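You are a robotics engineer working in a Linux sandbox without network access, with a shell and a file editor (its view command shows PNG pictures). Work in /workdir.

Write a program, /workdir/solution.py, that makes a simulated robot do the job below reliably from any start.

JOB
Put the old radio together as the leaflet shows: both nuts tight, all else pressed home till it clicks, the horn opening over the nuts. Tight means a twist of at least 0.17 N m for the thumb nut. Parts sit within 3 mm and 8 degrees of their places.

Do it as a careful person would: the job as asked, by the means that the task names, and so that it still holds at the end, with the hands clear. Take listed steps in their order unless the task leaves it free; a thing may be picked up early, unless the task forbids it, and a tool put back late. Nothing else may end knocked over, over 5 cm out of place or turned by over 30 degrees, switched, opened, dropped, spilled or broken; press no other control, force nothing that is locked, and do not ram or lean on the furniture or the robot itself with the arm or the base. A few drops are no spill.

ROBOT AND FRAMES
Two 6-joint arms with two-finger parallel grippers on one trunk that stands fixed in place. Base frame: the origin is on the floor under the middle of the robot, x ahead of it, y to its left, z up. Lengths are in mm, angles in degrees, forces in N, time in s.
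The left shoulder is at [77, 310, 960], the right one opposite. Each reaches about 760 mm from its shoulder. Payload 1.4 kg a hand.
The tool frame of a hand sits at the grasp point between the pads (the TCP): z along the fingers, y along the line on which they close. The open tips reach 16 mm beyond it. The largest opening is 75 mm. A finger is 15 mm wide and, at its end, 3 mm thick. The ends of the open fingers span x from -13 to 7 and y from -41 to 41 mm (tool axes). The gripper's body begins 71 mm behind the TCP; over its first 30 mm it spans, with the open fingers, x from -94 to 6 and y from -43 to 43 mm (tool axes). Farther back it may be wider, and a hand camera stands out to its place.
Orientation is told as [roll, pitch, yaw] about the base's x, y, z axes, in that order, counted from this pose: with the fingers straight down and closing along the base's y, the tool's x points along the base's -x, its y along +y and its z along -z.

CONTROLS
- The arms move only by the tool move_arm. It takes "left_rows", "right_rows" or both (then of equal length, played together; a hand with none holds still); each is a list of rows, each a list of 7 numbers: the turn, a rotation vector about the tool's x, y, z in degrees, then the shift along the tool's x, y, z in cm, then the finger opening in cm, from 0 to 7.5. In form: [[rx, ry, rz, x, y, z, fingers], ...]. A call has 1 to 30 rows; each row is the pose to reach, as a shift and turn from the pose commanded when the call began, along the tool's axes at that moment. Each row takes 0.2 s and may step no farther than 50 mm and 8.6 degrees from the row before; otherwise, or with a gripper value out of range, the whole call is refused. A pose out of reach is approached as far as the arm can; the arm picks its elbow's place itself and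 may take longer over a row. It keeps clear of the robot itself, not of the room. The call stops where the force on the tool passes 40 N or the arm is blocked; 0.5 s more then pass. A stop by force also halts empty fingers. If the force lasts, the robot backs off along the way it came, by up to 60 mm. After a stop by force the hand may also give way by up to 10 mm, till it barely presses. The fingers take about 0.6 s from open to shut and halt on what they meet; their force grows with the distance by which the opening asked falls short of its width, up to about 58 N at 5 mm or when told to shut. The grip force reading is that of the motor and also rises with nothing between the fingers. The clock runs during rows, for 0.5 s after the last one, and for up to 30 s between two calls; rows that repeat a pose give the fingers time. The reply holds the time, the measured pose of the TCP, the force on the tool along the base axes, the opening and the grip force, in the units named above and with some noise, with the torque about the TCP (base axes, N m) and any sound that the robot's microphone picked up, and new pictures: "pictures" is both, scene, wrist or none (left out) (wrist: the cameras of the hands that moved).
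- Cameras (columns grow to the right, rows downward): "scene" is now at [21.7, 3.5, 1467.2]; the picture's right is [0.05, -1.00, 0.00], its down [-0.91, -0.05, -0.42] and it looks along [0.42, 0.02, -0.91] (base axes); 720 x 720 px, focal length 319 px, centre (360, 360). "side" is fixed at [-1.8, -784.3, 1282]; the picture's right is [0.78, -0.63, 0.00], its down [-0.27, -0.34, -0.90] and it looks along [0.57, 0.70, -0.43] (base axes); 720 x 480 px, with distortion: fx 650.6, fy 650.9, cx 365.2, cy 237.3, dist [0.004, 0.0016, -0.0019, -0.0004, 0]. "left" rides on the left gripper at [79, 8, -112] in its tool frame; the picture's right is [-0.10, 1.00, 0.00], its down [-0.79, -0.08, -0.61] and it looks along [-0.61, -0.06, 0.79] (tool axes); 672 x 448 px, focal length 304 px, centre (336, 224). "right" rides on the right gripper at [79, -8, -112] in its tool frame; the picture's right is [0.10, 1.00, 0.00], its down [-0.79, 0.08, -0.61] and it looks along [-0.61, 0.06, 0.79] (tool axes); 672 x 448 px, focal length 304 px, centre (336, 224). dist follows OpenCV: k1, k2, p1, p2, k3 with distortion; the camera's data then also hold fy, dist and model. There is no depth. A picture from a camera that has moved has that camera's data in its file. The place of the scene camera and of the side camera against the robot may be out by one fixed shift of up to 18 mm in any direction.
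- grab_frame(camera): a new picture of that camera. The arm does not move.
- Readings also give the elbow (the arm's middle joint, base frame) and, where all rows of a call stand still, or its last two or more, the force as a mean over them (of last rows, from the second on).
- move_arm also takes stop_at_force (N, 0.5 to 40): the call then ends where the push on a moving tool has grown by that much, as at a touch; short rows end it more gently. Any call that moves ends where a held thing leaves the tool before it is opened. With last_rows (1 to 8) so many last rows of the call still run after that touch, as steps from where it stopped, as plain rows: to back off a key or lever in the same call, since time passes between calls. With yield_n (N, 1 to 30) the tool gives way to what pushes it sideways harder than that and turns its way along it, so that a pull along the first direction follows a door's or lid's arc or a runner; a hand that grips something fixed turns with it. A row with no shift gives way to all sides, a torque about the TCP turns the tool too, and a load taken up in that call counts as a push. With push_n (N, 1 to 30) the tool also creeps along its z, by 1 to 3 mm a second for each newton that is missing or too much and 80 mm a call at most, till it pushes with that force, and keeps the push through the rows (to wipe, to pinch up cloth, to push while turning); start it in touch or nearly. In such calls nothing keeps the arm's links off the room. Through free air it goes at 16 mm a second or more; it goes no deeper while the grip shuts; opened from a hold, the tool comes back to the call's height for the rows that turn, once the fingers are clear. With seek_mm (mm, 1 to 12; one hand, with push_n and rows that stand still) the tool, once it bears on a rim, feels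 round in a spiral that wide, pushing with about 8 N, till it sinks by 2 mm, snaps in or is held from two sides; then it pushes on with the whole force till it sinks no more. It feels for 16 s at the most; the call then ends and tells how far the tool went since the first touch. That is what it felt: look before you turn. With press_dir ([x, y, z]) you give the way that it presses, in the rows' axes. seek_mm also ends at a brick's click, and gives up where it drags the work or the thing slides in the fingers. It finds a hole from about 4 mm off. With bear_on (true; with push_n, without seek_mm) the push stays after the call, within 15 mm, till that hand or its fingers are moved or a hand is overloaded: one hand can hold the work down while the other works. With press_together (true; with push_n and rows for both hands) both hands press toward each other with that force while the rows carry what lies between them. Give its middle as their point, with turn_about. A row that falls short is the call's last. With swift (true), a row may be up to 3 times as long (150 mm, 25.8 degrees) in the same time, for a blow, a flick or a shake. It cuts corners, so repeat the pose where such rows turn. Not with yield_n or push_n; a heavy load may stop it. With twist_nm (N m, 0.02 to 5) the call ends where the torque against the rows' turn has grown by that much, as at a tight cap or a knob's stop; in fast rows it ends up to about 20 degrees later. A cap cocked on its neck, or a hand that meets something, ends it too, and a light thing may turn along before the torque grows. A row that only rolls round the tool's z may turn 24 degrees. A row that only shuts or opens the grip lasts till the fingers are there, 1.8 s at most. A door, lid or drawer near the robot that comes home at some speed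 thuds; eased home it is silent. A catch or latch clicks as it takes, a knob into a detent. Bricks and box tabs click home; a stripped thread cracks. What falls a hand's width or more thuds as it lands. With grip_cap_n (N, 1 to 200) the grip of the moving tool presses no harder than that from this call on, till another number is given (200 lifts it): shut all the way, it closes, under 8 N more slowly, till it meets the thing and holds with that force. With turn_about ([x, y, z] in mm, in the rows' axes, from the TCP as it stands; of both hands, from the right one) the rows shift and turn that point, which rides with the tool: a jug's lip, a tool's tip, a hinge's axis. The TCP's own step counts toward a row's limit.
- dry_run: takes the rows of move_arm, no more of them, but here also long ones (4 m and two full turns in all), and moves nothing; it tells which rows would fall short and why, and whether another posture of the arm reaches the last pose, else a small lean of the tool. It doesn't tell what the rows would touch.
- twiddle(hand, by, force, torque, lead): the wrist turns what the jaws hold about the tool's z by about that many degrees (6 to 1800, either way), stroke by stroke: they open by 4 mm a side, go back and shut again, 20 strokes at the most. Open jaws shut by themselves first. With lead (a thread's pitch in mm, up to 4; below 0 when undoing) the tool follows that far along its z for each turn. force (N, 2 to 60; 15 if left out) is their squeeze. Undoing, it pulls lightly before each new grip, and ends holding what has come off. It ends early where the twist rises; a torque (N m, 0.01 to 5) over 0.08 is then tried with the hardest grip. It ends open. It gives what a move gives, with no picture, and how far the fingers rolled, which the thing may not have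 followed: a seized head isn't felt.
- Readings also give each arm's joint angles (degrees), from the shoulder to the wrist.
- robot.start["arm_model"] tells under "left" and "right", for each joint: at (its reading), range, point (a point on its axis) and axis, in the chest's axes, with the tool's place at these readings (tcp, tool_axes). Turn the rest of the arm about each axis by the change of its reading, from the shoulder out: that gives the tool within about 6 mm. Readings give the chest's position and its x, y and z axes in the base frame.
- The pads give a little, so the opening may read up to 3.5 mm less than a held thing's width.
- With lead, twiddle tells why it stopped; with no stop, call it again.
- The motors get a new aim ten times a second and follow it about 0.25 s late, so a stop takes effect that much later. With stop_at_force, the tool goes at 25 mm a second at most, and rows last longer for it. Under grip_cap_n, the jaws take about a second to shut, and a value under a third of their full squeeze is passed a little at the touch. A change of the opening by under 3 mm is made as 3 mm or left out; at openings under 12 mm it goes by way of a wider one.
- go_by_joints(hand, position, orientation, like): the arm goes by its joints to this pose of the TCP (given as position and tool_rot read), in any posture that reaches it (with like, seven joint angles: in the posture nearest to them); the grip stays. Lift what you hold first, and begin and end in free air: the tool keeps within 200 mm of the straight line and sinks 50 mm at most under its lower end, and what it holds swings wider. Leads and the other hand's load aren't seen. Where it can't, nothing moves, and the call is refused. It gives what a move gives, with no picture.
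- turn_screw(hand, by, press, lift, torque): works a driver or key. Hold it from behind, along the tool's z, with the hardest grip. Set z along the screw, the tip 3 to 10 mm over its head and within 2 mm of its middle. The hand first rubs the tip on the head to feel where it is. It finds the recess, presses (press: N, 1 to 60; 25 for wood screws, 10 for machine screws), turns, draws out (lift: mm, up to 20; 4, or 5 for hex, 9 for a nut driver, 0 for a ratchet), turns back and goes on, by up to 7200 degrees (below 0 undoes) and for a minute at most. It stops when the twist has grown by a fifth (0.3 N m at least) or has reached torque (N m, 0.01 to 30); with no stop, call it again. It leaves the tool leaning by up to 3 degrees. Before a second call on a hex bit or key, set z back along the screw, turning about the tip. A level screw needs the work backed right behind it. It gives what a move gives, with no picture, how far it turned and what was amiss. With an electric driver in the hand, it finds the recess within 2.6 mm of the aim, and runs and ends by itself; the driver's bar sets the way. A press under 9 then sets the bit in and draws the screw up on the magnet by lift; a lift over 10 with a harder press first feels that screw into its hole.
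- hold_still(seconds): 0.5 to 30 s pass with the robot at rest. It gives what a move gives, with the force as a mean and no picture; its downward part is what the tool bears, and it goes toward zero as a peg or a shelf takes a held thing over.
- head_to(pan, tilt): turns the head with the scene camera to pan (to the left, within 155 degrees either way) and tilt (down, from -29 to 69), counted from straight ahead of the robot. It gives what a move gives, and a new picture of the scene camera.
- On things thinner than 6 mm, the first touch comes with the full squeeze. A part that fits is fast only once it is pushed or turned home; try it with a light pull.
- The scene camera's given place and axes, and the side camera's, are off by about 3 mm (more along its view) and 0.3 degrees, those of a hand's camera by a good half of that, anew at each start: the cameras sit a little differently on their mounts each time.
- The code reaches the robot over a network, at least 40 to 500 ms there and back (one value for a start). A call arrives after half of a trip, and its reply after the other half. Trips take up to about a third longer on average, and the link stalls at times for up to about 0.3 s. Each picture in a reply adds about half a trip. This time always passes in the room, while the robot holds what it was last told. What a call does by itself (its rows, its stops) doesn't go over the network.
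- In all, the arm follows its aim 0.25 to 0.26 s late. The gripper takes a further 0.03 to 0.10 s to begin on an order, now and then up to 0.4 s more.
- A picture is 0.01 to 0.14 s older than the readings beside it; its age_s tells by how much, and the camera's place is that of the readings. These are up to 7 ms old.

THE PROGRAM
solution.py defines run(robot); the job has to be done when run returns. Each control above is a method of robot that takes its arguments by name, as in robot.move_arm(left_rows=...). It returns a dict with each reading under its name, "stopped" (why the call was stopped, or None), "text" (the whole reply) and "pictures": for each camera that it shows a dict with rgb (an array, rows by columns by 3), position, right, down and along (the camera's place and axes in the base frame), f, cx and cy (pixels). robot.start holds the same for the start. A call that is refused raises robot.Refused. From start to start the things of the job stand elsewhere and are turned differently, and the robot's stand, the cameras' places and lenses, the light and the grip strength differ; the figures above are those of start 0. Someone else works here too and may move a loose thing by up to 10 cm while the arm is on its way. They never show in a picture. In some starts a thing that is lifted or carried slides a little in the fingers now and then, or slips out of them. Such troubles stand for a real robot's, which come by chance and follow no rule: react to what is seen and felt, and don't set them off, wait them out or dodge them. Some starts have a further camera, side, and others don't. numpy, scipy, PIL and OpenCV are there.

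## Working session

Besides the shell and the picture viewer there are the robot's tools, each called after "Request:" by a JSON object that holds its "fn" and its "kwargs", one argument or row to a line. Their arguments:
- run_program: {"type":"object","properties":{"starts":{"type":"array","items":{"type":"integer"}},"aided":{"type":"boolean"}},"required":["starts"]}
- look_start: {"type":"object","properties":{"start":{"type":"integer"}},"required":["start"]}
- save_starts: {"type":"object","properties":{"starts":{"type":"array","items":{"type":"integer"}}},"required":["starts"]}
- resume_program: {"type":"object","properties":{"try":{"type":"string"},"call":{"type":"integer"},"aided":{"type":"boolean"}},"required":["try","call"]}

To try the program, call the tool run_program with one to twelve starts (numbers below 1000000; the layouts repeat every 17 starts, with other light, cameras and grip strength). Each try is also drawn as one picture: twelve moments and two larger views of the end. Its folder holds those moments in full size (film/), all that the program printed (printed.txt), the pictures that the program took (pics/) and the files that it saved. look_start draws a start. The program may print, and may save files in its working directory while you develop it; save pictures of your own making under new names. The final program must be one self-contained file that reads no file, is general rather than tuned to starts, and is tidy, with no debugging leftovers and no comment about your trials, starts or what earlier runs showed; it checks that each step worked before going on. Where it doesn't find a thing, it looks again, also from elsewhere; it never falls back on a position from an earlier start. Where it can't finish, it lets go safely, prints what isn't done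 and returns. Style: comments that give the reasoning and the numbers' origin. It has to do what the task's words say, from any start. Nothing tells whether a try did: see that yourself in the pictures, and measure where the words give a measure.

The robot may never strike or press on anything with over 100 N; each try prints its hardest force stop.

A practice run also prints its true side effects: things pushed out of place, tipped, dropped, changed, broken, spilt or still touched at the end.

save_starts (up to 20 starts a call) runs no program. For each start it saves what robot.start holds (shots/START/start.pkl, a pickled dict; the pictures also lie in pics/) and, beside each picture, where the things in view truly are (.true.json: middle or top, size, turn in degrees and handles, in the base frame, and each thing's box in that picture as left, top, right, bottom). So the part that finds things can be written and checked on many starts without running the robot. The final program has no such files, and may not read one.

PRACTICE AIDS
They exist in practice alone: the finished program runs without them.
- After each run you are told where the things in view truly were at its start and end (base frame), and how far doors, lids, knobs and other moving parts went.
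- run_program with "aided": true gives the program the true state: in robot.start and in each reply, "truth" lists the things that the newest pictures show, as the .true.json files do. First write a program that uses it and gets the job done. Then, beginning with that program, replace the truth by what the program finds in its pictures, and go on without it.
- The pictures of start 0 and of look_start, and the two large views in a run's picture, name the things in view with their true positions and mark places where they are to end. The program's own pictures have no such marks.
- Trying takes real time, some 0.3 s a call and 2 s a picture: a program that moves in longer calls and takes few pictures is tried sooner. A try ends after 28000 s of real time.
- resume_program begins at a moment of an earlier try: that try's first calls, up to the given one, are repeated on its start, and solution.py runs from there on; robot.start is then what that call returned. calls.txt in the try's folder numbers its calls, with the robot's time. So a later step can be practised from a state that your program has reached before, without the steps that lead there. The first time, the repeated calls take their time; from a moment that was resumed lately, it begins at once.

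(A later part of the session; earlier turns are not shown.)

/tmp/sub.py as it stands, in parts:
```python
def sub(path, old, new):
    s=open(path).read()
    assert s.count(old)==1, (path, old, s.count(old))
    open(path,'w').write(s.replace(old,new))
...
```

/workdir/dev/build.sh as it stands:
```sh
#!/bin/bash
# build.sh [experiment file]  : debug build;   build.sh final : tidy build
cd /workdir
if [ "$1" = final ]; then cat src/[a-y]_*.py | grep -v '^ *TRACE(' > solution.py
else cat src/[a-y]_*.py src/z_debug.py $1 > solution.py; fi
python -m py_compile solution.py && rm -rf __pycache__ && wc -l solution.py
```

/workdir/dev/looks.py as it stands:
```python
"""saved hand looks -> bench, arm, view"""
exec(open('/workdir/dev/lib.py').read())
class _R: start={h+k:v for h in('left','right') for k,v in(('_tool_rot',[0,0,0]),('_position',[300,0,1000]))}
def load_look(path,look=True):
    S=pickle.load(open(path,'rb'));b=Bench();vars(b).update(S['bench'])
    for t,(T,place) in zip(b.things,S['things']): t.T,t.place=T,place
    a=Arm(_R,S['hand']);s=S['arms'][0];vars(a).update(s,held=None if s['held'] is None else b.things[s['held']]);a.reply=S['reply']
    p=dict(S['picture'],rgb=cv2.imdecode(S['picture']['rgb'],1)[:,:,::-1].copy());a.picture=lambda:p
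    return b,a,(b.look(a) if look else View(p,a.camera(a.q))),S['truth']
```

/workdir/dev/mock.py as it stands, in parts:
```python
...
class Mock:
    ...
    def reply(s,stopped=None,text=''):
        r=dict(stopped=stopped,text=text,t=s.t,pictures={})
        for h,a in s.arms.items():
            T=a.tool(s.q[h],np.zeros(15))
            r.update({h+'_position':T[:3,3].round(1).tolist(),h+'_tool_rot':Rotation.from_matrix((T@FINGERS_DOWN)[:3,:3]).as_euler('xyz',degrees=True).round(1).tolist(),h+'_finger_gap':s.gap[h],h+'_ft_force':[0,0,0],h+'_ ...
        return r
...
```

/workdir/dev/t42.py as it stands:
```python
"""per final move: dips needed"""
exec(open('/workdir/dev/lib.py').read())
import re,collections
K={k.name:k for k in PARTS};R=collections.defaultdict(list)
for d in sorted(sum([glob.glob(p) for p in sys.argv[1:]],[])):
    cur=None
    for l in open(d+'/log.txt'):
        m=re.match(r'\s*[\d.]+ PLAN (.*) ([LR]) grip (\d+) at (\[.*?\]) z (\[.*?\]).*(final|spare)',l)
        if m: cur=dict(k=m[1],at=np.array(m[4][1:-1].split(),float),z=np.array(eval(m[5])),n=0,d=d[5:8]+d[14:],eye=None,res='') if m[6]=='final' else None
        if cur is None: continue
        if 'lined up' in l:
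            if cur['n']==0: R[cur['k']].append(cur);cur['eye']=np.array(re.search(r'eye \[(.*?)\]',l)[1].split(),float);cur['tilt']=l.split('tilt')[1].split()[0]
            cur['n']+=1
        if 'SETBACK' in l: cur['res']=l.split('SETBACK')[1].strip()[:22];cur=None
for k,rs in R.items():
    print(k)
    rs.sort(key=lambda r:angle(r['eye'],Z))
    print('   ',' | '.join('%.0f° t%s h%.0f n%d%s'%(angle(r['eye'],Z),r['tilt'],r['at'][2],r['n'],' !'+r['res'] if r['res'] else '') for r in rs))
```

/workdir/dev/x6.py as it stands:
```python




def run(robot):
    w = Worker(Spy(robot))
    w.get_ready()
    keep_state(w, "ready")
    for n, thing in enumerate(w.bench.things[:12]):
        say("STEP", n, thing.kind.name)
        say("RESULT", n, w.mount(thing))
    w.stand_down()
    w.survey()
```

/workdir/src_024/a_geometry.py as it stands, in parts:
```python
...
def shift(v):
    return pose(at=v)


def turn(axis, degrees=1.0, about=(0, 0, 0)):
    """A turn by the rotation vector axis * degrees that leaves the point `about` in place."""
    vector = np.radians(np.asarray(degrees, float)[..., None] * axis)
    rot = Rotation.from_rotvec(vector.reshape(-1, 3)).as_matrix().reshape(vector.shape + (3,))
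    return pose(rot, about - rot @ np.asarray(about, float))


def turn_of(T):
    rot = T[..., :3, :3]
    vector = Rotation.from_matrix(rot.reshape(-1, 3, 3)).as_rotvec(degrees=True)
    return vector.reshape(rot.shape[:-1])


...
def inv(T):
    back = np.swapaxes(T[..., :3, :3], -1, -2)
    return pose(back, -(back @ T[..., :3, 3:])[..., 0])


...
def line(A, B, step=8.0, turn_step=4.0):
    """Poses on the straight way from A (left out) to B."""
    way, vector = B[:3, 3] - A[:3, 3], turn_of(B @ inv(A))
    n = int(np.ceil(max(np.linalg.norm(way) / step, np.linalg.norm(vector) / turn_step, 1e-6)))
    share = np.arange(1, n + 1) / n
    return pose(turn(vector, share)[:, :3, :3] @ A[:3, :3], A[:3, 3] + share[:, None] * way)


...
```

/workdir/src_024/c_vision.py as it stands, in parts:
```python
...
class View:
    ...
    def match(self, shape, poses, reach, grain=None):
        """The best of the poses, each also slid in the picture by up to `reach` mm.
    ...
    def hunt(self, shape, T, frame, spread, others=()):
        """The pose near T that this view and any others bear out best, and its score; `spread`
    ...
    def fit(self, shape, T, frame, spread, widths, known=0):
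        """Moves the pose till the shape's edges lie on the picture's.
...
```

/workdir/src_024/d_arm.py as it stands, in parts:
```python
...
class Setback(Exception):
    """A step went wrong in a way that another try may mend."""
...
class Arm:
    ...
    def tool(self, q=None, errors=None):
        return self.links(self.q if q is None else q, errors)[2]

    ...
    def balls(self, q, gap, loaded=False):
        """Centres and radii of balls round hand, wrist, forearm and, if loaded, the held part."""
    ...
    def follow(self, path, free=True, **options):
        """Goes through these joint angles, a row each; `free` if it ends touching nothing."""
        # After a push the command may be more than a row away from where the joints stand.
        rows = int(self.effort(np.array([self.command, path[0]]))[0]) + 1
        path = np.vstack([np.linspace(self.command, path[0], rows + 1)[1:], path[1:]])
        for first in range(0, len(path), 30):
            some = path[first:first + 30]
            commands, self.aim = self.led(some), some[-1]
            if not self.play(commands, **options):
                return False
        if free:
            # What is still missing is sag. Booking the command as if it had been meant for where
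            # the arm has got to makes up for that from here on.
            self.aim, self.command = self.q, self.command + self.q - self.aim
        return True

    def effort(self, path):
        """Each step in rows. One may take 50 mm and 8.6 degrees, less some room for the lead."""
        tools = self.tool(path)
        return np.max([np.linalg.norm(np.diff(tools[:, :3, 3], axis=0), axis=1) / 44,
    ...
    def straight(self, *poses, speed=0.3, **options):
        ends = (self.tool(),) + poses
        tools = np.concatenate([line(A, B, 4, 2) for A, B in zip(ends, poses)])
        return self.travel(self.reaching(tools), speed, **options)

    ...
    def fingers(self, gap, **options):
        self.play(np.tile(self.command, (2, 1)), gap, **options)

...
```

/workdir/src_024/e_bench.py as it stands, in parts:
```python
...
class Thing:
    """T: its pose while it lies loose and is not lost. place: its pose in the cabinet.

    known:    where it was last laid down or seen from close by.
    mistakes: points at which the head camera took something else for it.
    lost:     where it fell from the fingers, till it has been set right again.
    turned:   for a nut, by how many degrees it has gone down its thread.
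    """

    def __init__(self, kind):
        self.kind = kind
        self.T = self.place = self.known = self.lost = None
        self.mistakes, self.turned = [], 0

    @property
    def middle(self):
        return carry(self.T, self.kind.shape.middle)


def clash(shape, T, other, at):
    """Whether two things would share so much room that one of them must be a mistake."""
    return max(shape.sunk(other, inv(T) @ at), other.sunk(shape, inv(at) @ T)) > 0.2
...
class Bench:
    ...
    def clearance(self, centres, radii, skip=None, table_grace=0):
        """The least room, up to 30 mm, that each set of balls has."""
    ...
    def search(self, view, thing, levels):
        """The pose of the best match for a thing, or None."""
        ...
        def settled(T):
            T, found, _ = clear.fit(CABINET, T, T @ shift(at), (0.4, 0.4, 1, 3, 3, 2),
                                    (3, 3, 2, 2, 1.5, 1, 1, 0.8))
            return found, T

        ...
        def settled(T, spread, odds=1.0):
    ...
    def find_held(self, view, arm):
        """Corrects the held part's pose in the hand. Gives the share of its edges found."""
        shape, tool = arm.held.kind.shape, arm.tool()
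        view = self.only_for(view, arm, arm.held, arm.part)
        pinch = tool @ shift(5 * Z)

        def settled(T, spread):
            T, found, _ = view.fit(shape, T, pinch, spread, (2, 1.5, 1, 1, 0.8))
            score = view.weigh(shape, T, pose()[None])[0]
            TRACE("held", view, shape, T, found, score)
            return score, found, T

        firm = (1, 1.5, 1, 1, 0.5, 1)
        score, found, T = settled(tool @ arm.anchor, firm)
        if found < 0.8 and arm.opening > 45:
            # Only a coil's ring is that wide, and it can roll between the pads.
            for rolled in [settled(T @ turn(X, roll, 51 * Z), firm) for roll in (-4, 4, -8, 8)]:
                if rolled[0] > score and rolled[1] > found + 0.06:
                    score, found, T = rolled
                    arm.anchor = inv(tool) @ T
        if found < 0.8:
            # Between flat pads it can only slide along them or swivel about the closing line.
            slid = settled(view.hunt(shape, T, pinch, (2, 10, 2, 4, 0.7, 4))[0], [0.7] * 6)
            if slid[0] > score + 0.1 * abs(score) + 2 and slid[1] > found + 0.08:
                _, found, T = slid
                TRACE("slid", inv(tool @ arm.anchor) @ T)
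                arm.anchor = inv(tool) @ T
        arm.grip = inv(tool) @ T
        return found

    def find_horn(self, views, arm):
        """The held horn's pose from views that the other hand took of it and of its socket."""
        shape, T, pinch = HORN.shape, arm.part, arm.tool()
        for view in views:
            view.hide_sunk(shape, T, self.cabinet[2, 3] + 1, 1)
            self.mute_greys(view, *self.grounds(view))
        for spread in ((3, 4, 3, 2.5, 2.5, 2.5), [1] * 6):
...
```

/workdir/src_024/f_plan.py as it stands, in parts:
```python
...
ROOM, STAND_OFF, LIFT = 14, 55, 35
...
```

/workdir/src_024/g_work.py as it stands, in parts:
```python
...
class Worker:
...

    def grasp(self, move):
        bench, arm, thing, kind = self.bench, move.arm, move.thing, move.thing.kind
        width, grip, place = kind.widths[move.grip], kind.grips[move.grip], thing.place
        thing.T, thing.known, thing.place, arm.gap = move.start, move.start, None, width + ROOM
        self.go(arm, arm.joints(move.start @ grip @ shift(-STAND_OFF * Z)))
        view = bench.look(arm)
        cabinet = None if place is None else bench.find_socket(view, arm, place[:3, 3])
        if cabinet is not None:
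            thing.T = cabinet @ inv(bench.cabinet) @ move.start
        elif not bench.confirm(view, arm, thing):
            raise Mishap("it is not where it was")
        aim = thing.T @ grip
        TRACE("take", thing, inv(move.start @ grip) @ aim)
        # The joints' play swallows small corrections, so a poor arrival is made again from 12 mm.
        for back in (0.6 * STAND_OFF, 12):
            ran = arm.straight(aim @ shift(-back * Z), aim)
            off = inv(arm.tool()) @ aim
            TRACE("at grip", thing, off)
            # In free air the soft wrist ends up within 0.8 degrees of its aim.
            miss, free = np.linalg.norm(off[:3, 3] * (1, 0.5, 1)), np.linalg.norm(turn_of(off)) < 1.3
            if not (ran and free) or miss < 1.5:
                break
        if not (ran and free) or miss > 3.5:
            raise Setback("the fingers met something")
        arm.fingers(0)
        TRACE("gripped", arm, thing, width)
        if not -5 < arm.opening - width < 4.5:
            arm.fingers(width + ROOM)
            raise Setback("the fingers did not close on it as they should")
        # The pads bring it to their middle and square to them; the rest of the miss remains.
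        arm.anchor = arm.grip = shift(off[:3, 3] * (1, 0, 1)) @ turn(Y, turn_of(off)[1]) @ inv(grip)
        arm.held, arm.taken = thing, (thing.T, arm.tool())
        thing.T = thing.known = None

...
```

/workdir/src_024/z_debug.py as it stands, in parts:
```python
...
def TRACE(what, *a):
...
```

```bash
cd /workdir; cat > dev/t44.py <<'EOF'
"""forces at the arrival of each grip"""
import glob,re,sys,numpy as np
np.set_printoptions(precision=1,suppress=True)
rows=[]
for run in sorted(sum([glob.glob('/workdir/runs/'+g) for g in sys.argv[1].split(',')],[])):
    R={}
    for blk in open(run+'/replies.txt').read().split('=== ')[1:]:
        R[int(blk.split()[0])]=blk
    L=open(run+'/log.txt').read().split('\n');call=0;hand='left'
    for i,l in enumerate(L):
        m=re.match(r' *[\d.]+ +look (\d+)',l)
        if m: call=int(m[1]);k=0
        if 'PLAN' in l: hand='left' if ' L grip' in l else 'right'
        if 'at grip' in l:
            k+=1;b=R[call+k]
            g=lambda key:np.array(eval(re.search(hand+'_'+key+r': (\[.*\])',b)[1]))
            v=[np.array(x.split(),float) for x in re.findall(r'\[([^\]]*)\]',l)]
            nxt=L[i+1]
            rows.append((run[-11:],call+k,l.split('at grip')[1].split('[')[0].strip(),hand[0],k,v[0],v[1],g('ft_force'),g('wrist_torque'),g('position'),'again' if 'at grip' in nxt else 'SETBACK' if 'SETBACK' in nxt or 'STOP' in nxt else 'ok'))
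F=np.array([r[7] for r in rows]);print(len(rows),'Fz pct',np.percentile(F[:,2],[5,25,50,75,90,95,99]))
for r in rows:
    if r[7][2]>float(sys.argv[2]) or r[-1]=='SETBACK': print(*r[:7],'F',r[7],'T',np.round(r[8],2).tolist(),r[9].round().tolist(),r[10])
EOF
python dev/t44.py '019_*,023_*,024_*,025_*' 9
```

```text
458 Fz pct [ 0.3  1.1  1.6  2.5  7.5 10.4 16.6]
019_start34 606 blue coil l 2 [0.2 1.7 1.9] [-0.3 -0.3 -0.2] F [-11.9   1.   14.4] T [-0.54, -0.09, -0.4] [412.0, 130.0, 754.0] ok
019_start36 678 green coil r 2 [-0.5 -1.5  1. ] [ 0.4 -0.  -0.8] F [-1.7 -5.5 10.5] T [-0.09, 0.31, 0.17] [360.0, 14.0, 762.0] ok
019_start36 727 green coil r 2 [-0.3  0.1  0.1] [-0.2 -0.3 -0.5] F [-9.9 -1.9  9.2] T [-0.23, -0.06, -0.17] [559.0, -189.0, 763.0] ok
019_start36 756 blue coil r 2 [-0.7 -0.2  2. ] [-0.  -0.1 -0. ] F [ 0.   6.5 10.4] T [-0.25, 0.25, -0.23] [394.0, 135.0, 763.0] ok
019_start36 769 blue coil r 1 [ 0.5 -0.2  4.4] [ 0.   0.1 -0.3] F [-1.4 -7.3  9.8] T [-0.06, 0.36, 0.33] [449.0, -330.0, 755.0] again
019_start36 770 blue coil r 2 [-0.8  0.2  3.1] [-0.1 -0.3 -0.1] F [ -1.3 -10.6  14.9] T [-0.11, 0.58, 0.44] [449.0, -328.0, 755.0] ok
019_start37 543 silver valve l 2 [-3.1 -0.5  1.3] [ 0.4 -0.7  0. ] F [-8.3 -8.1 14.4] T [-0.36, 0.1, -0.21] [307.0, 258.0, 769.0] ok
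019_start37 761 blue coil l 2 [-0.5  0.6  1.4] [-0.3 -0.4  0.2] F [-5.9  5.3 11.2] T [-0.08, 0.39, -0.29] [396.0, 456.0, 752.0] ok
023_start44 462 silver valve l 2 [-0.1  0.   1.9] [-0.2  0.   0.2] F [-1.3 -4.2  9.7] T [-0.18, 0.19, 0.14] [439.0, 431.0, 758.0] ok
023_start44 624 blue coil l 2 [-0.5  0.7  2.6] [-0.1 -0.3  0.3] F [-1.9  6.7 10.2] T [-0.05, 0.36, -0.28] [428.0, 443.0, 756.0] ok
023_start45 659 silver valve l 2 [-1.7  3.   3.4] [-0.4 -0.1 -0. ] F [-8.3  0.5 10.8] T [0.91, 0.65, 0.0] [629.0, 305.0, 758.0] SETBACK
023_start45 755 blue coil l 2 [0.  0.7 1.5] [-0.3 -0.5 -0.2] F [-6.4 -5.2 10.3] T [0.05, 0.25, 0.19] [426.0, 178.0, 752.0] ok
024_start55 406 red valve l 2 [-0.5  0.4  3. ] [0.3 0.3 0. ] F [ 6.  -6.3 10.8] T [-0.38, 0.26, 0.14] [527.0, 353.0, 767.0] ok
024_start55 625 blue coil l 1 [2.1 3.6 3.1] [-0.4 -0.5 -0.5] F [-10.5   3.7  11.4] T [-0.33, 0.05, -0.29] [393.0, -31.0, 769.0] again
024_start55 626 blue coil l 2 [-1.1  0.7  0.3] [-0.  -0.4  0.1] F [-9.1  3.  11.9] T [-0.38, 0.06, -0.28] [398.0, -32.0, 768.0] ok
024_start55 680 horn r 2 [3.8 1.9 1.4] [0.  0.4 0.1] F [-4.7  2.3  0.6] T [0.03, -0.02, -0.02] [645.0, -398.0, 808.0] SETBACK
024_start56 691 blue coil l 2 [0.2 0.3 2.3] [-0.7 -0.4 -0.4] F [-7.1  3.9  9.2] T [-0.33, -0.01, -0.15] [367.0, 13.0, 753.0] ok
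024_start58 685 blue coil l 2 [-0.4 -0.3  1.6] [ 0.  -0.1 -0. ] F [-6.2 -4.4 11.4] T [-0.28, -0.27, -0.28] [414.0, 206.0, 756.0] ok
025_start48 557 green coil l 2 [-3.2  2.1  1.2] [-0.4 -0.7  0. ] F [-2.1  3.2  9.1] T [0.43, -0.62, 0.21] [328.0, 342.0, 756.0] SETBACK
025_start48 566 green coil l 2 [-0.6  0.7  1.7] [-0.3  0.2  0.2] F [0.2 8.3 9.7] T [0.07, -0.27, 0.14] [327.0, 345.0, 755.0] ok
025_start48 608 blue coil l 2 [-0.5  0.2  2.1] [-0.2 -0.3  0.3] F [-7.6  4.4 12.7] T [-0.08, 0.33, -0.37] [401.0, 540.0, 756.0] ok
025_start49 565 green coil l 2 [-1.7  1.4  1.8] [-0.5 -0.4  0.2] F [-2.8  9.8 10.7] T [-0.17, 0.48, -0.34] [432.0, 500.0, 755.0] ok
025_start49 607 blue coil l 2 [-0.7  0.   2.3] [-0.5 -0.4  0.4] F [-7.1  4.9 12.1] T [-0.16, 0.34, -0.34] [425.0, 496.0, 755.0] ok
025_start59 619 blue coil l 1 [-0.   0.6  4.5] [ 0.3 -0.5  0.5] F [-6.6  9.1 15.5] T [0.34, -0.32, 0.36] [342.0, 294.0, 758.0] again
025_start59 620 blue coil l 2 [-0.9  0.   2.8] [ 0.  -0.4  0.4] F [-13.2  19.3  28. ] T [0.63, -0.71, 0.78] [342.0, 292.0, 757.0] SETBACK
025_start59 630 blue coil l 1 [ 0.  -0.8  3.7] [-0.  -0.2  0.2] F [-9.  13.1 20.3] T [0.42, -0.34, 0.31] [342.0, 286.0, 757.0] again
025_start59 631 blue coil l 2 [-1.1 -0.9  2. ] [ 0.3 -0.7  0.5] F [-8.7 20.4 27.2] T [0.43, 0.14, -0.03] [343.0, 284.0, 756.0] SETBACK
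025_start59 641 blue coil l 1 [-1.2 -1.3  3.4] [ 0.  -0.6  0.6] F [-7.7 12.8 18. ] T [0.48, -0.45, 0.52] [344.0, 280.0, 758.0] again
025_start59 642 blue coil l 2 [-0.7  1.   3.1] [ 0.1 -0.4  0.2] F [-11.4  19.6  25.3] T [0.6, -0.54, 0.66] [346.0, 281.0, 757.0] ok
025_start60 601 gold valve l 1 [-4.8 -2.1  3.4] [ 0.  -1.3  0.3] F [-0.9  3.6 10.1] T [0.16, -0.28, 0.12] [346.0, 288.0, 761.0] SETBACK
025_start60 638 silver valve l 1 [-2.5 -0.3  5.1] [ 0.  -0.9  0.5] F [-5.9  6.5 10.6] T [0.15, 0.28, -0.27] [558.0, 270.0, 762.0] again
025_start60 639 silver valve l 2 [-3.  -0.3  3.9] [ 0.2 -0.7  0.9] F [ 0.4  9.6 12.8] T [0.28, 0.35, -0.24] [558.0, 269.0, 761.0] SETBACK
025_start60 647 silver valve l 1 [-2.9  1.4  5.4] [-0.3 -1.1  0.6] F [-4.1  5.1  9.7] T [0.18, 0.24, -0.15] [559.0, 270.0, 762.0] again
025_start60 648 silver valve l 2 [-3.3  1.2  4. ] [-0.6 -1.   0.6] F [-3.2  8.8 13.8] T [0.19, 0.27, -0.2] [559.0, 269.0, 761.0] SETBACK
025_start60 704 green coil l 2 [-1.5  0.6  2.4] [ 0.1 -0.6  0.1] F [-6.6  3.7  9.6] T [0.2, -0.26, 0.16] [448.0, 454.0, 757.0] ok
025_start60 743 blue coil l 2 [-1.9  1.6  2.4] [-0.  -0.3  0.2] F [-5.9  6.3 11.3] T [0.17, 0.03, 0.03] [408.0, 452.0, 756.0] ok
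```

```bash
cd /workdir; python dev/t42.py 'runs/025_*' | cut -c1-250; cat dev/sub.py
```

```text
link
    43° t19 h22 n1 | 45° t20 h22 n1 | 45° t19 h22 n2 | 45° t19 h22 n1
thumb nut
    44° t20 h21 n1 | 45° t20 h21 n1 | 45° t21 h21 n1 | 46° t20 h21 n1 | 46° t21 h21 n1 | 46° t21 h21 n1 | 47° t20 h21 n1 | 48° t21 h21 n1
brown knob
    37° t10 h23 n1 | 46° t21 h23 n6 | 46° t21 h23 n1 | 53° t29 h23 n1
cream knob
    44° t19 h23 n1 | 46° t23 h23 n1 | 46° t21 h23 n1 | 47° t21 h23 n2
red valve
    18° t60 h51 n1 | 47° t30 h52 n1 | 63° t52 h52 n19 !it did not find its ho | 69° t59 h51 n13 | 70° t59 h51 n1
silver valve
    55° t40 h52 n1 | 60° t49 h52 n1 | 60° t50 h52 n1 | 62° t51 h52 n1 | 64° t53 h52 n1 | 67° t58 h51 n1 | 68° t59 h51 n1 | 69° t60 h51 n1
gold valve
    52° t38 h52 n1 | 60° t49 h52 n8 | 69° t59 h51 n1 | 69° t59 h51 n1
green coil
    31° t71 h53 n1 | 66° t61 h58 n1 | 67° t59 h59 n1 | 68° t59 h59 n1
blue coil
    65° t59 h58 n1 | 65° t57 h59 n2 | 65° t61 h58 n1 | 66° t60 h58 n1
horn
    11° t50 h47 n1 | 18° t62 h47 n1 | 19° t61 h47 n1 | 36° t78 h150 n1
def sub(path, old, new):
    s=open(path).read()
    assert s.count(old)==1, (path, old, s.count(old))
    open(path,'w').write(s.replace(old,new))
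A,B,C,D,E,F,G,ZD=['/workdir/src/'+n+'.py' for n in 'a_geometry b_models c_vision d_arm e_bench f_plan g_work z_debug'.split()]
```

```bash
cd /workdir; cat > /tmp/p1.py <<'EOF'
exec(open('/workdir/dev/sub.py').read())
sub(E, '''        def settled(T, spread):
            T, found, _ = view.fit(shape, T, pinch, spread, (2, 1.5, 1, 1, 0.8))
''', '''        def settled(T, spread, widths=()):
            T, found, _ = view.fit(shape, T, pinch, spread, widths + (2, 1.5, 1, 1, 0.8))
''')
sub(E, '''        if found < 0.8:
            # Between flat pads it can only slide along them or swivel about the closing line.
            slid = settled(view.hunt(shape, T, pinch, (2, 10, 2, 4, 0.7, 4))[0], [0.7] * 6)
            if slid[0] > score + 0.1 * abs(score) + 2 and slid[1] > found + 0.08:
''', '''        # Between flat pads it can only slide along them or swivel about the closing line.
        if found < 0.8:
            # By a few mm or degrees, as the fingers shut: the edges tell that best.
            moves = [shift(way) for way in (0 * X, 5 * X, -5 * X, 5 * Z, -5 * Z)] + list(turn(Y, np.array([-10, 10])))
            nudged = [settled(pinch @ move @ inv(pinch) @ T, (1, 6, 1, 3, 0.5, 3), (4, 4, 3, 3)) for move in moves]
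            nudged = max(nudged, key=lambda fit: fit[1] * (fit[0] > score - 1))
            if nudged[0] > score - 1 and nudged[1] > max(found + 0.1, 0.72):
                score, found, T = nudged
                TRACE("nudged", inv(tool @ arm.anchor) @ T)
                arm.anchor = inv(tool) @ T
        if found < 0.8:
            # By more, in a slip: the colours tell that best.
            slid = settled(view.hunt(shape, T, pinch, (2, 10, 2, 4, 0.7, 4))[0], [0.7] * 6)
            if slid[0] > score + 0.1 * abs(score) + 2 and slid[1] > found + 0.08:
''')
sub(D, '''        if free:
            # What is still missing is sag. Booking the command as if it had been meant for where
            # the arm has got to makes up for that from here on.
            self.aim, self.command = self.q, self.command + self.q - self.aim
        return True
''', '''        if free:
            self.allow_for_sag()
        return True

    def allow_for_sag(self):
        """In free air, what is still missing is sag. Booking the command as if it had been meant
        for where the arm has got to makes up for that from here on."""
        self.aim, self.command = self.q, self.command + self.q - self.aim
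''')
sub(D, '''    @property
    def torque(self):
''', '''    @property
    def force(self):
        return np.array(self.reply[self.name + "_ft_force"])

    @property
    def torque(self):
''')
sub(G, '''        # The joints' play swallows small corrections, so a poor arrival is made again from 12 mm.
        for back in (0.6 * STAND_OFF, 12):
            ran = arm.straight(aim @ shift(-back * Z), aim)
            off = inv(arm.tool()) @ aim
            TRACE("at grip", thing, off)
            # In free air the soft wrist ends up within 0.8 degrees of its aim.
            miss, free = np.linalg.norm(off[:3, 3] * (1, 0.5, 1)), np.linalg.norm(turn_of(off)) < 1.3
            if not (ran and free) or miss < 1.5:
                break
        if not (ran and free) or miss > 3.5:
            raise Setback("the fingers met something")
        arm.fingers(0)
''', '''        self.reach_round(arm, thing, aim)
        off = inv(arm.tool()) @ aim
        arm.fingers(0)
''')
sub(G, '''    def grasp(self, move):
''', '''    def reach_round(self, arm, thing, aim):
        """Brings the open fingers round a thing, along their own line, to the pose `aim`."""
        goal = aim
        # The joints' play swallows small corrections, so a poor arrival is made again from 12 mm
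        # back, and each time a little more is put up with. Free air reads as 3 N at the most.
        for back, mm, newtons in ((0.6 * STAND_OFF, 1.5, 7), (12, 2.5, 13), (12, 3.5, 18)):
            if not arm.straight(goal @ shift(-back * Z), goal, free=False):
                break
            off, above = inv(arm.tool()) @ goal, (arm.tool() - aim)[2, 3]
            TRACE("at grip", thing, off, above, arm.force)
            if arm.force[2] > newtons:
                if above > 7 or self.bench.clearance(*arm.balls(arm.q, arm.opening), thing) > 10:
                    break
                # The fingertips are on the table, so it lies higher than it seemed.
                goal = shift((above + 0.5) * Z) @ aim
                continue
            # In free air the soft wrist ends up within 0.8 degrees of its aim.
            if np.linalg.norm(turn_of(off)) > 1.3:
                break
            arm.allow_for_sag()
            if np.linalg.norm(off[:3, 3] * (1, 0.5, 1)) < mm:
                return
        raise Setback("the fingers met something")

    def grasp(self, move):
''')
EOF
python /tmp/p1.py; grep -n "def clearance" -A3 src/e_bench.py | head; python - <<'EOF'
import re,glob,numpy as np
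exec(open('/workdir/dev/t44.py').read().split("F=np.array")[0].replace("sys.argv[1]","'019_*,023_*,024_*,025_*'"))
for name in ('horn','link','nut','knob','valve','coil'):
    F=np.array([r[7][2] for r in rows if name in r[2] and r[4]==1]);print(name,len(F),np.percentile(F,[5,50,75,90,95,100]))
print([ (r[0],r[1],r[2],r[5].tolist(),r[7].tolist()) for r in rows if r[4]==1 and 5<r[7][2]<=9][:14])
EOF
```

```text
74:    def clearance(self, centres, radii, skip=None, table_grace=0):
75-        """The least room, up to 30 mm, that each set of balls has."""
76-        points = centres.reshape(-1, 3)
77-        radii = np.broadcast_to(radii, centres.shape[:-1]).ravel()
horn 39 [-0.8  1.3  1.8  2.5  2.5  2.7]
link 16 [0.5 1.4 1.8 2.  2.2 2.6]
nut 34 [0.5 1.2 1.8 2.1 2.3 2.6]
knob 33 [0.4 1.4 1.8 2.2 3.6 5.2]
valve 111 [ 0.5  1.6  2.3  4.6  7.3 10.6]
coil 54 [ 0.9  4.   6.4  8.6 12.8 20.3]
[('019_start35', 331, 'brown knob', [-0.0, 0.1, -1.1], [0.8, -1.6, 5.2]), ('019_start35', 602, 'blue coil', [-1.8, -1.7, 0.8], [-0.8, 3.4, 5.1]), ('019_start36', 755, 'blue coil', [-0.5, -1.1, 2.9], [-0.6, 6.8, 6.6]), ('019_start37', 542, 'silver valve', [-1.5, 0.2, 2.9], [-5.8, -4.3, 8.1]), ('019_start37', 718, 'green coil', [-1.0, 0.1, 1.0], [-5.0, 1.4, 6.6]), ('019_start37', 760, 'blue coil', [-0.7, -1.8, 2.5], [-2.6, -0.2, 5.7]), ('023_start44', 623, 'blue coil', [0.7, -1.5, 3.6], [-4.2, 2.2, 6.2]), ('023_start45', 658, 'silver valve', [-2.2, 5.6, 3.4], [-8.5, -0.2, 7.1]), ('023_start45', 726, 'green coil', [-0.0, -0.2, 2.7], [0.4, 5.6, 6.3]), ('023_start46', 577, 'green coil', [-1.7, 3.1, 0.6], [-4.1, -0.5, 6.2]), ('024_start55', 405, 'red valve', [-0.2, 1.1, 3.7], [-2.7, -2.5, 7.5]), ('024_start58', 684, 'blue coil', [-0.5, 0.9, 2.2], [-3.2, -4.8, 6.7]), ('025_start48', 556, 'green coil',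 [-1.0, 1.6, 3.1], [-0.6, 2.6, 5.9]), ('025_start48', 565, 'green coil', [-1.8, -1.1, 1.5], [-2.9, 2.1, 6.4])]
```

```bash
cd /workdir; cat > /tmp/p2.py <<'EOF'
exec(open('/workdir/dev/sub.py').read())
s=open(G).read()
a=s.index("    def reach_round(");b=s.index("    def grasp(")
s=s[:a]+'''    def reach_round(self, arm, thing, aim):
        """Brings the open fingers round a thing, along their own line, to the pose `aim`."""
        goal = aim
        # The joints' play swallows small corrections, so a poor arrival is made again from 12 mm
        # back, and each time a larger miss and a firmer touch are put up with.
        for back, mm, newtons in ((0.6 * STAND_OFF, 1.5, 8), (12, 2.5, 12), (12, 3.5, 18)):
            if not arm.straight(goal @ shift(-back * Z), goal, free=False):
                break
            # In free air the force reads 3 N at the most, and the wrist ends up within 0.8 degrees.
            above = (arm.tool() - aim)[2, 3]
            low = above < 7 and self.bench.clearance(*arm.balls(arm.q, arm.opening), thing) < 10
            grounded = low and arm.force[2] > 4
            if grounded:
                # The fingertips are on the table, which thus lies higher than it seemed.
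                goal = shift((above + 0.5) * Z) @ aim
            off = inv(arm.tool()) @ goal
            TRACE("at grip", thing, off, above, arm.force)
            clear = np.linalg.norm(turn_of(off)) < 1.3 and arm.force[2] < newtons
            if clear and np.linalg.norm(off[:3, 3] * (1, 0.5, 1)) < mm:
                return
            if not grounded:
                if not clear:
                    break
                arm.allow_for_sag()
        raise Setback("the fingers met something")

'''+s[b:]
open(G,'w').write(s)
EOF
python /tmp/p2.py; grep -n "def test\|^def \|^class " dev/t30.py | head; cat > dev/t45.py <<'EOF'
"""held looks: what the present find_held does (only those that change the anchor are shown)"""
exec(open('/workdir/dev/looks.py').read())
import glob,re,sys,os,time
said=[]
def TRACE(w,*a):
    if w in('nudged','slid'): said.append('%s %s %s'%(w,np.round(a[0][:3,3],1),np.round(turn_of(a[0]),1)))
for run in sorted(sum([glob.glob('/workdir/runs/'+g) for g in sys.argv[1].split(',')],[])):
    L=open(run+'/log.txt').read().split('\n');cnt=0
    for i,l in enumerate(L):
        if 'gripped' in l: cnt=0
        m=re.match(r' *[\d.]+ +look (\d+)',l)
        if not m or 'held #' not in L[i+1]: continue
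        f0=float(L[i+1].split()[3])
        if f0>=.8: continue
        cnt+=1
        if cnt>2: continue
        b,a,v,_=load_look(run+'/looks/%04d.pkl'%int(m[1]))
        if not a.held: continue
        said.clear();f=b.find_held(v,a)
        if said: print(run[-11:],m[1],a.held.kind.name,'%.2f -> %.2f'%(f0,f),*said,flush=True)
EOF
timeout 550 python dev/t45.py '025_*,024_*' 2>&1 | cut -c1-170
```

```text
15:def one(j):
024_start55 413 red valve 0.66 -> 0.83 nudged [-7.1  0.6 -2.2] [ 1.2  6.  -0.1]
024_start55 418 red valve 0.62 -> 0.88 nudged [-5.4  0.4 -2.2] [ 1.1  4.8 -0.1]
024_start55 446 silver valve 0.40 -> 0.55 slid [ 3.1 -1.   4.1] [-0.8  1.2 -0.6]
024_start55 460 silver valve 0.46 -> 0.67 slid [-0.7 -0.6 -2.4] [-0.1  0.4  0.6]
024_start55 513 gold valve 0.70 -> 0.84 nudged [-6.3 -0.5  0.4] [-0.8  8.4  0.1]
024_start55 601 green coil 0.71 -> 0.83 nudged [-0.4 -0.4 -2.6] [0.1 0.9 1.2]
024_start55 633 blue coil 0.32 -> 0.90 nudged [ 3.5 -1.5 -2.7] [-1.5 -3.1 -3.4]
024_start55 705 horn 0.47 -> 0.93 nudged [-6.5  2.1 -0.5] [1.3 2.2 1.1]
024_start57 405 red valve 0.47 -> 0.82 nudged [ 4.8 -1.5 -2.3] [-1.3 -1.9 -0.1]
024_start58 521 silver valve 0.48 -> 0.72 nudged [ 0.2 -0.2 -2.6] [-0.2 -0.3 -0. ]
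024_start58 523 silver valve 0.31 -> 0.67 slid [25.2 -1.3  0.2] [ -1.2 -15.7   0.8]
024_start58 725 horn 0.49 -> 0.87 nudged [-2.1  2.2 -0.7] [1.9 1.5 1.7]
024_start58 739 horn 0.52 -> 0.81 nudged [-4.8  3.1 -0.4] [1.5 1.6 0.4]
025_start48 44 horn 0.50 -> 0.79 nudged [ 4.8 -3.8 -2. ] [-2.4 -1.8  2.6]
025_start48 392 cream knob 0.33 -> 0.62 slid [-0.7 -0.8  2.6] [-1.   0.2  0.3]
025_start48 422 red valve 0.70 -> 0.82 nudged [ 3.9 -0.9  1.6] [-0.2 -0.4 -0.2]
025_start48 569 green coil 0.43 -> 0.79 nudged [-2.3  2.9  0. ] [3.3 2.1 0.5]
025_start48 643 horn 0.42 -> 0.75 nudged [-1.9  0.6 -0.5] [0.8 2.9 1. ]
025_start49 423 silver valve 0.43 -> 0.66 slid [ 0.6 -0.2 -2.5] [0.3 0.1 1.8]
025_start49 523 silver valve 0.46 -> 0.72 slid [-1.  -0.5 -2.5] [ 0.  -0.8 -1.5]
025_start49 596 blue coil 0.69 -> 0.81 nudged [ 0.7 -5.2  1.7] [-4.4 -0.1 -0.5]
025_start49 598 blue coil 0.61 -> 0.75 nudged [ 1.  -5.8  2. ] [-4.5  0.1 -1.2]
025_start49 664 horn 0.25 -> 0.84 nudged [-1.7 -1.3 -0.3] [1.2 3.3 0.3]
025_start49 677 horn 0.35 -> 0.87 nudged [-1.7  1.4 -0.9] [1.4 2.9 0.6]
025_start59 389 red valve 0.72 -> 0.85 nudged [-1.8  0.2 -1.2] [-0.1  0.3 -0. ]
025_start59 645 blue coil 0.69 -> 0.81 nudged [ 1.8  0.  -2.9] [ 0.7 -2.  -0.5]
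025_start59 647 blue coil 0.40 -> 0.89 nudged [ 2.   5.6 -0. ] [ 5.7 -6.6  3.4]
025_start59 673 horn 0.41 -> 0.89 nudged [-1.  -3.5  0.1] [-1.2  2.   1.1]
025_start59 675 horn 0.38 -> 0.87 nudged [-1.1 -3.9  0.1] [-1.4  2.1  0.9]
025_start59 687 horn 0.38 -> 0.83 slid [-4.   2.9 -0.2] [2.4 1.8 3.3]
025_start60 415 red valve 0.65 -> 0.94 nudged [-5.5  0.1 -2.8] [ 0.4  3.6 -0. ]
025_start60 417 red valve 0.63 -> 0.93 nudged [-6.3 -0.1 -2.7] [ 0.2  4.2 -0.1]
025_start60 577 silver valve 0.48 -> 0.68 slid [-1.9 -0.1 -1.7] [0.3 0.  2.4]
025_start60 709 green coil 0.65 -> 0.80 nudged [ 2.1 -0.3 -2.3] [ 0.9 -1.3  0.7]
025_start60 732 blue coil 0.42 -> 0.78 nudged [-0.3 -8.2  3.2] [-7.1  0.3 -1.2]
025_start60 749 blue coil 0.56 -> 0.85 nudged [ 5.4 -0.9  0.1] [-0.7 -7.4 -0. ]
025_start60 781 horn 0.61 -> 0.77 nudged [-0.8 -0.9  2.4] [-0.4  2.3 -0.4]
```

```bash
cd /workdir; cp -r src src_026; dev/build.sh dev/x6.py
```

```text
2777 solution.py
```

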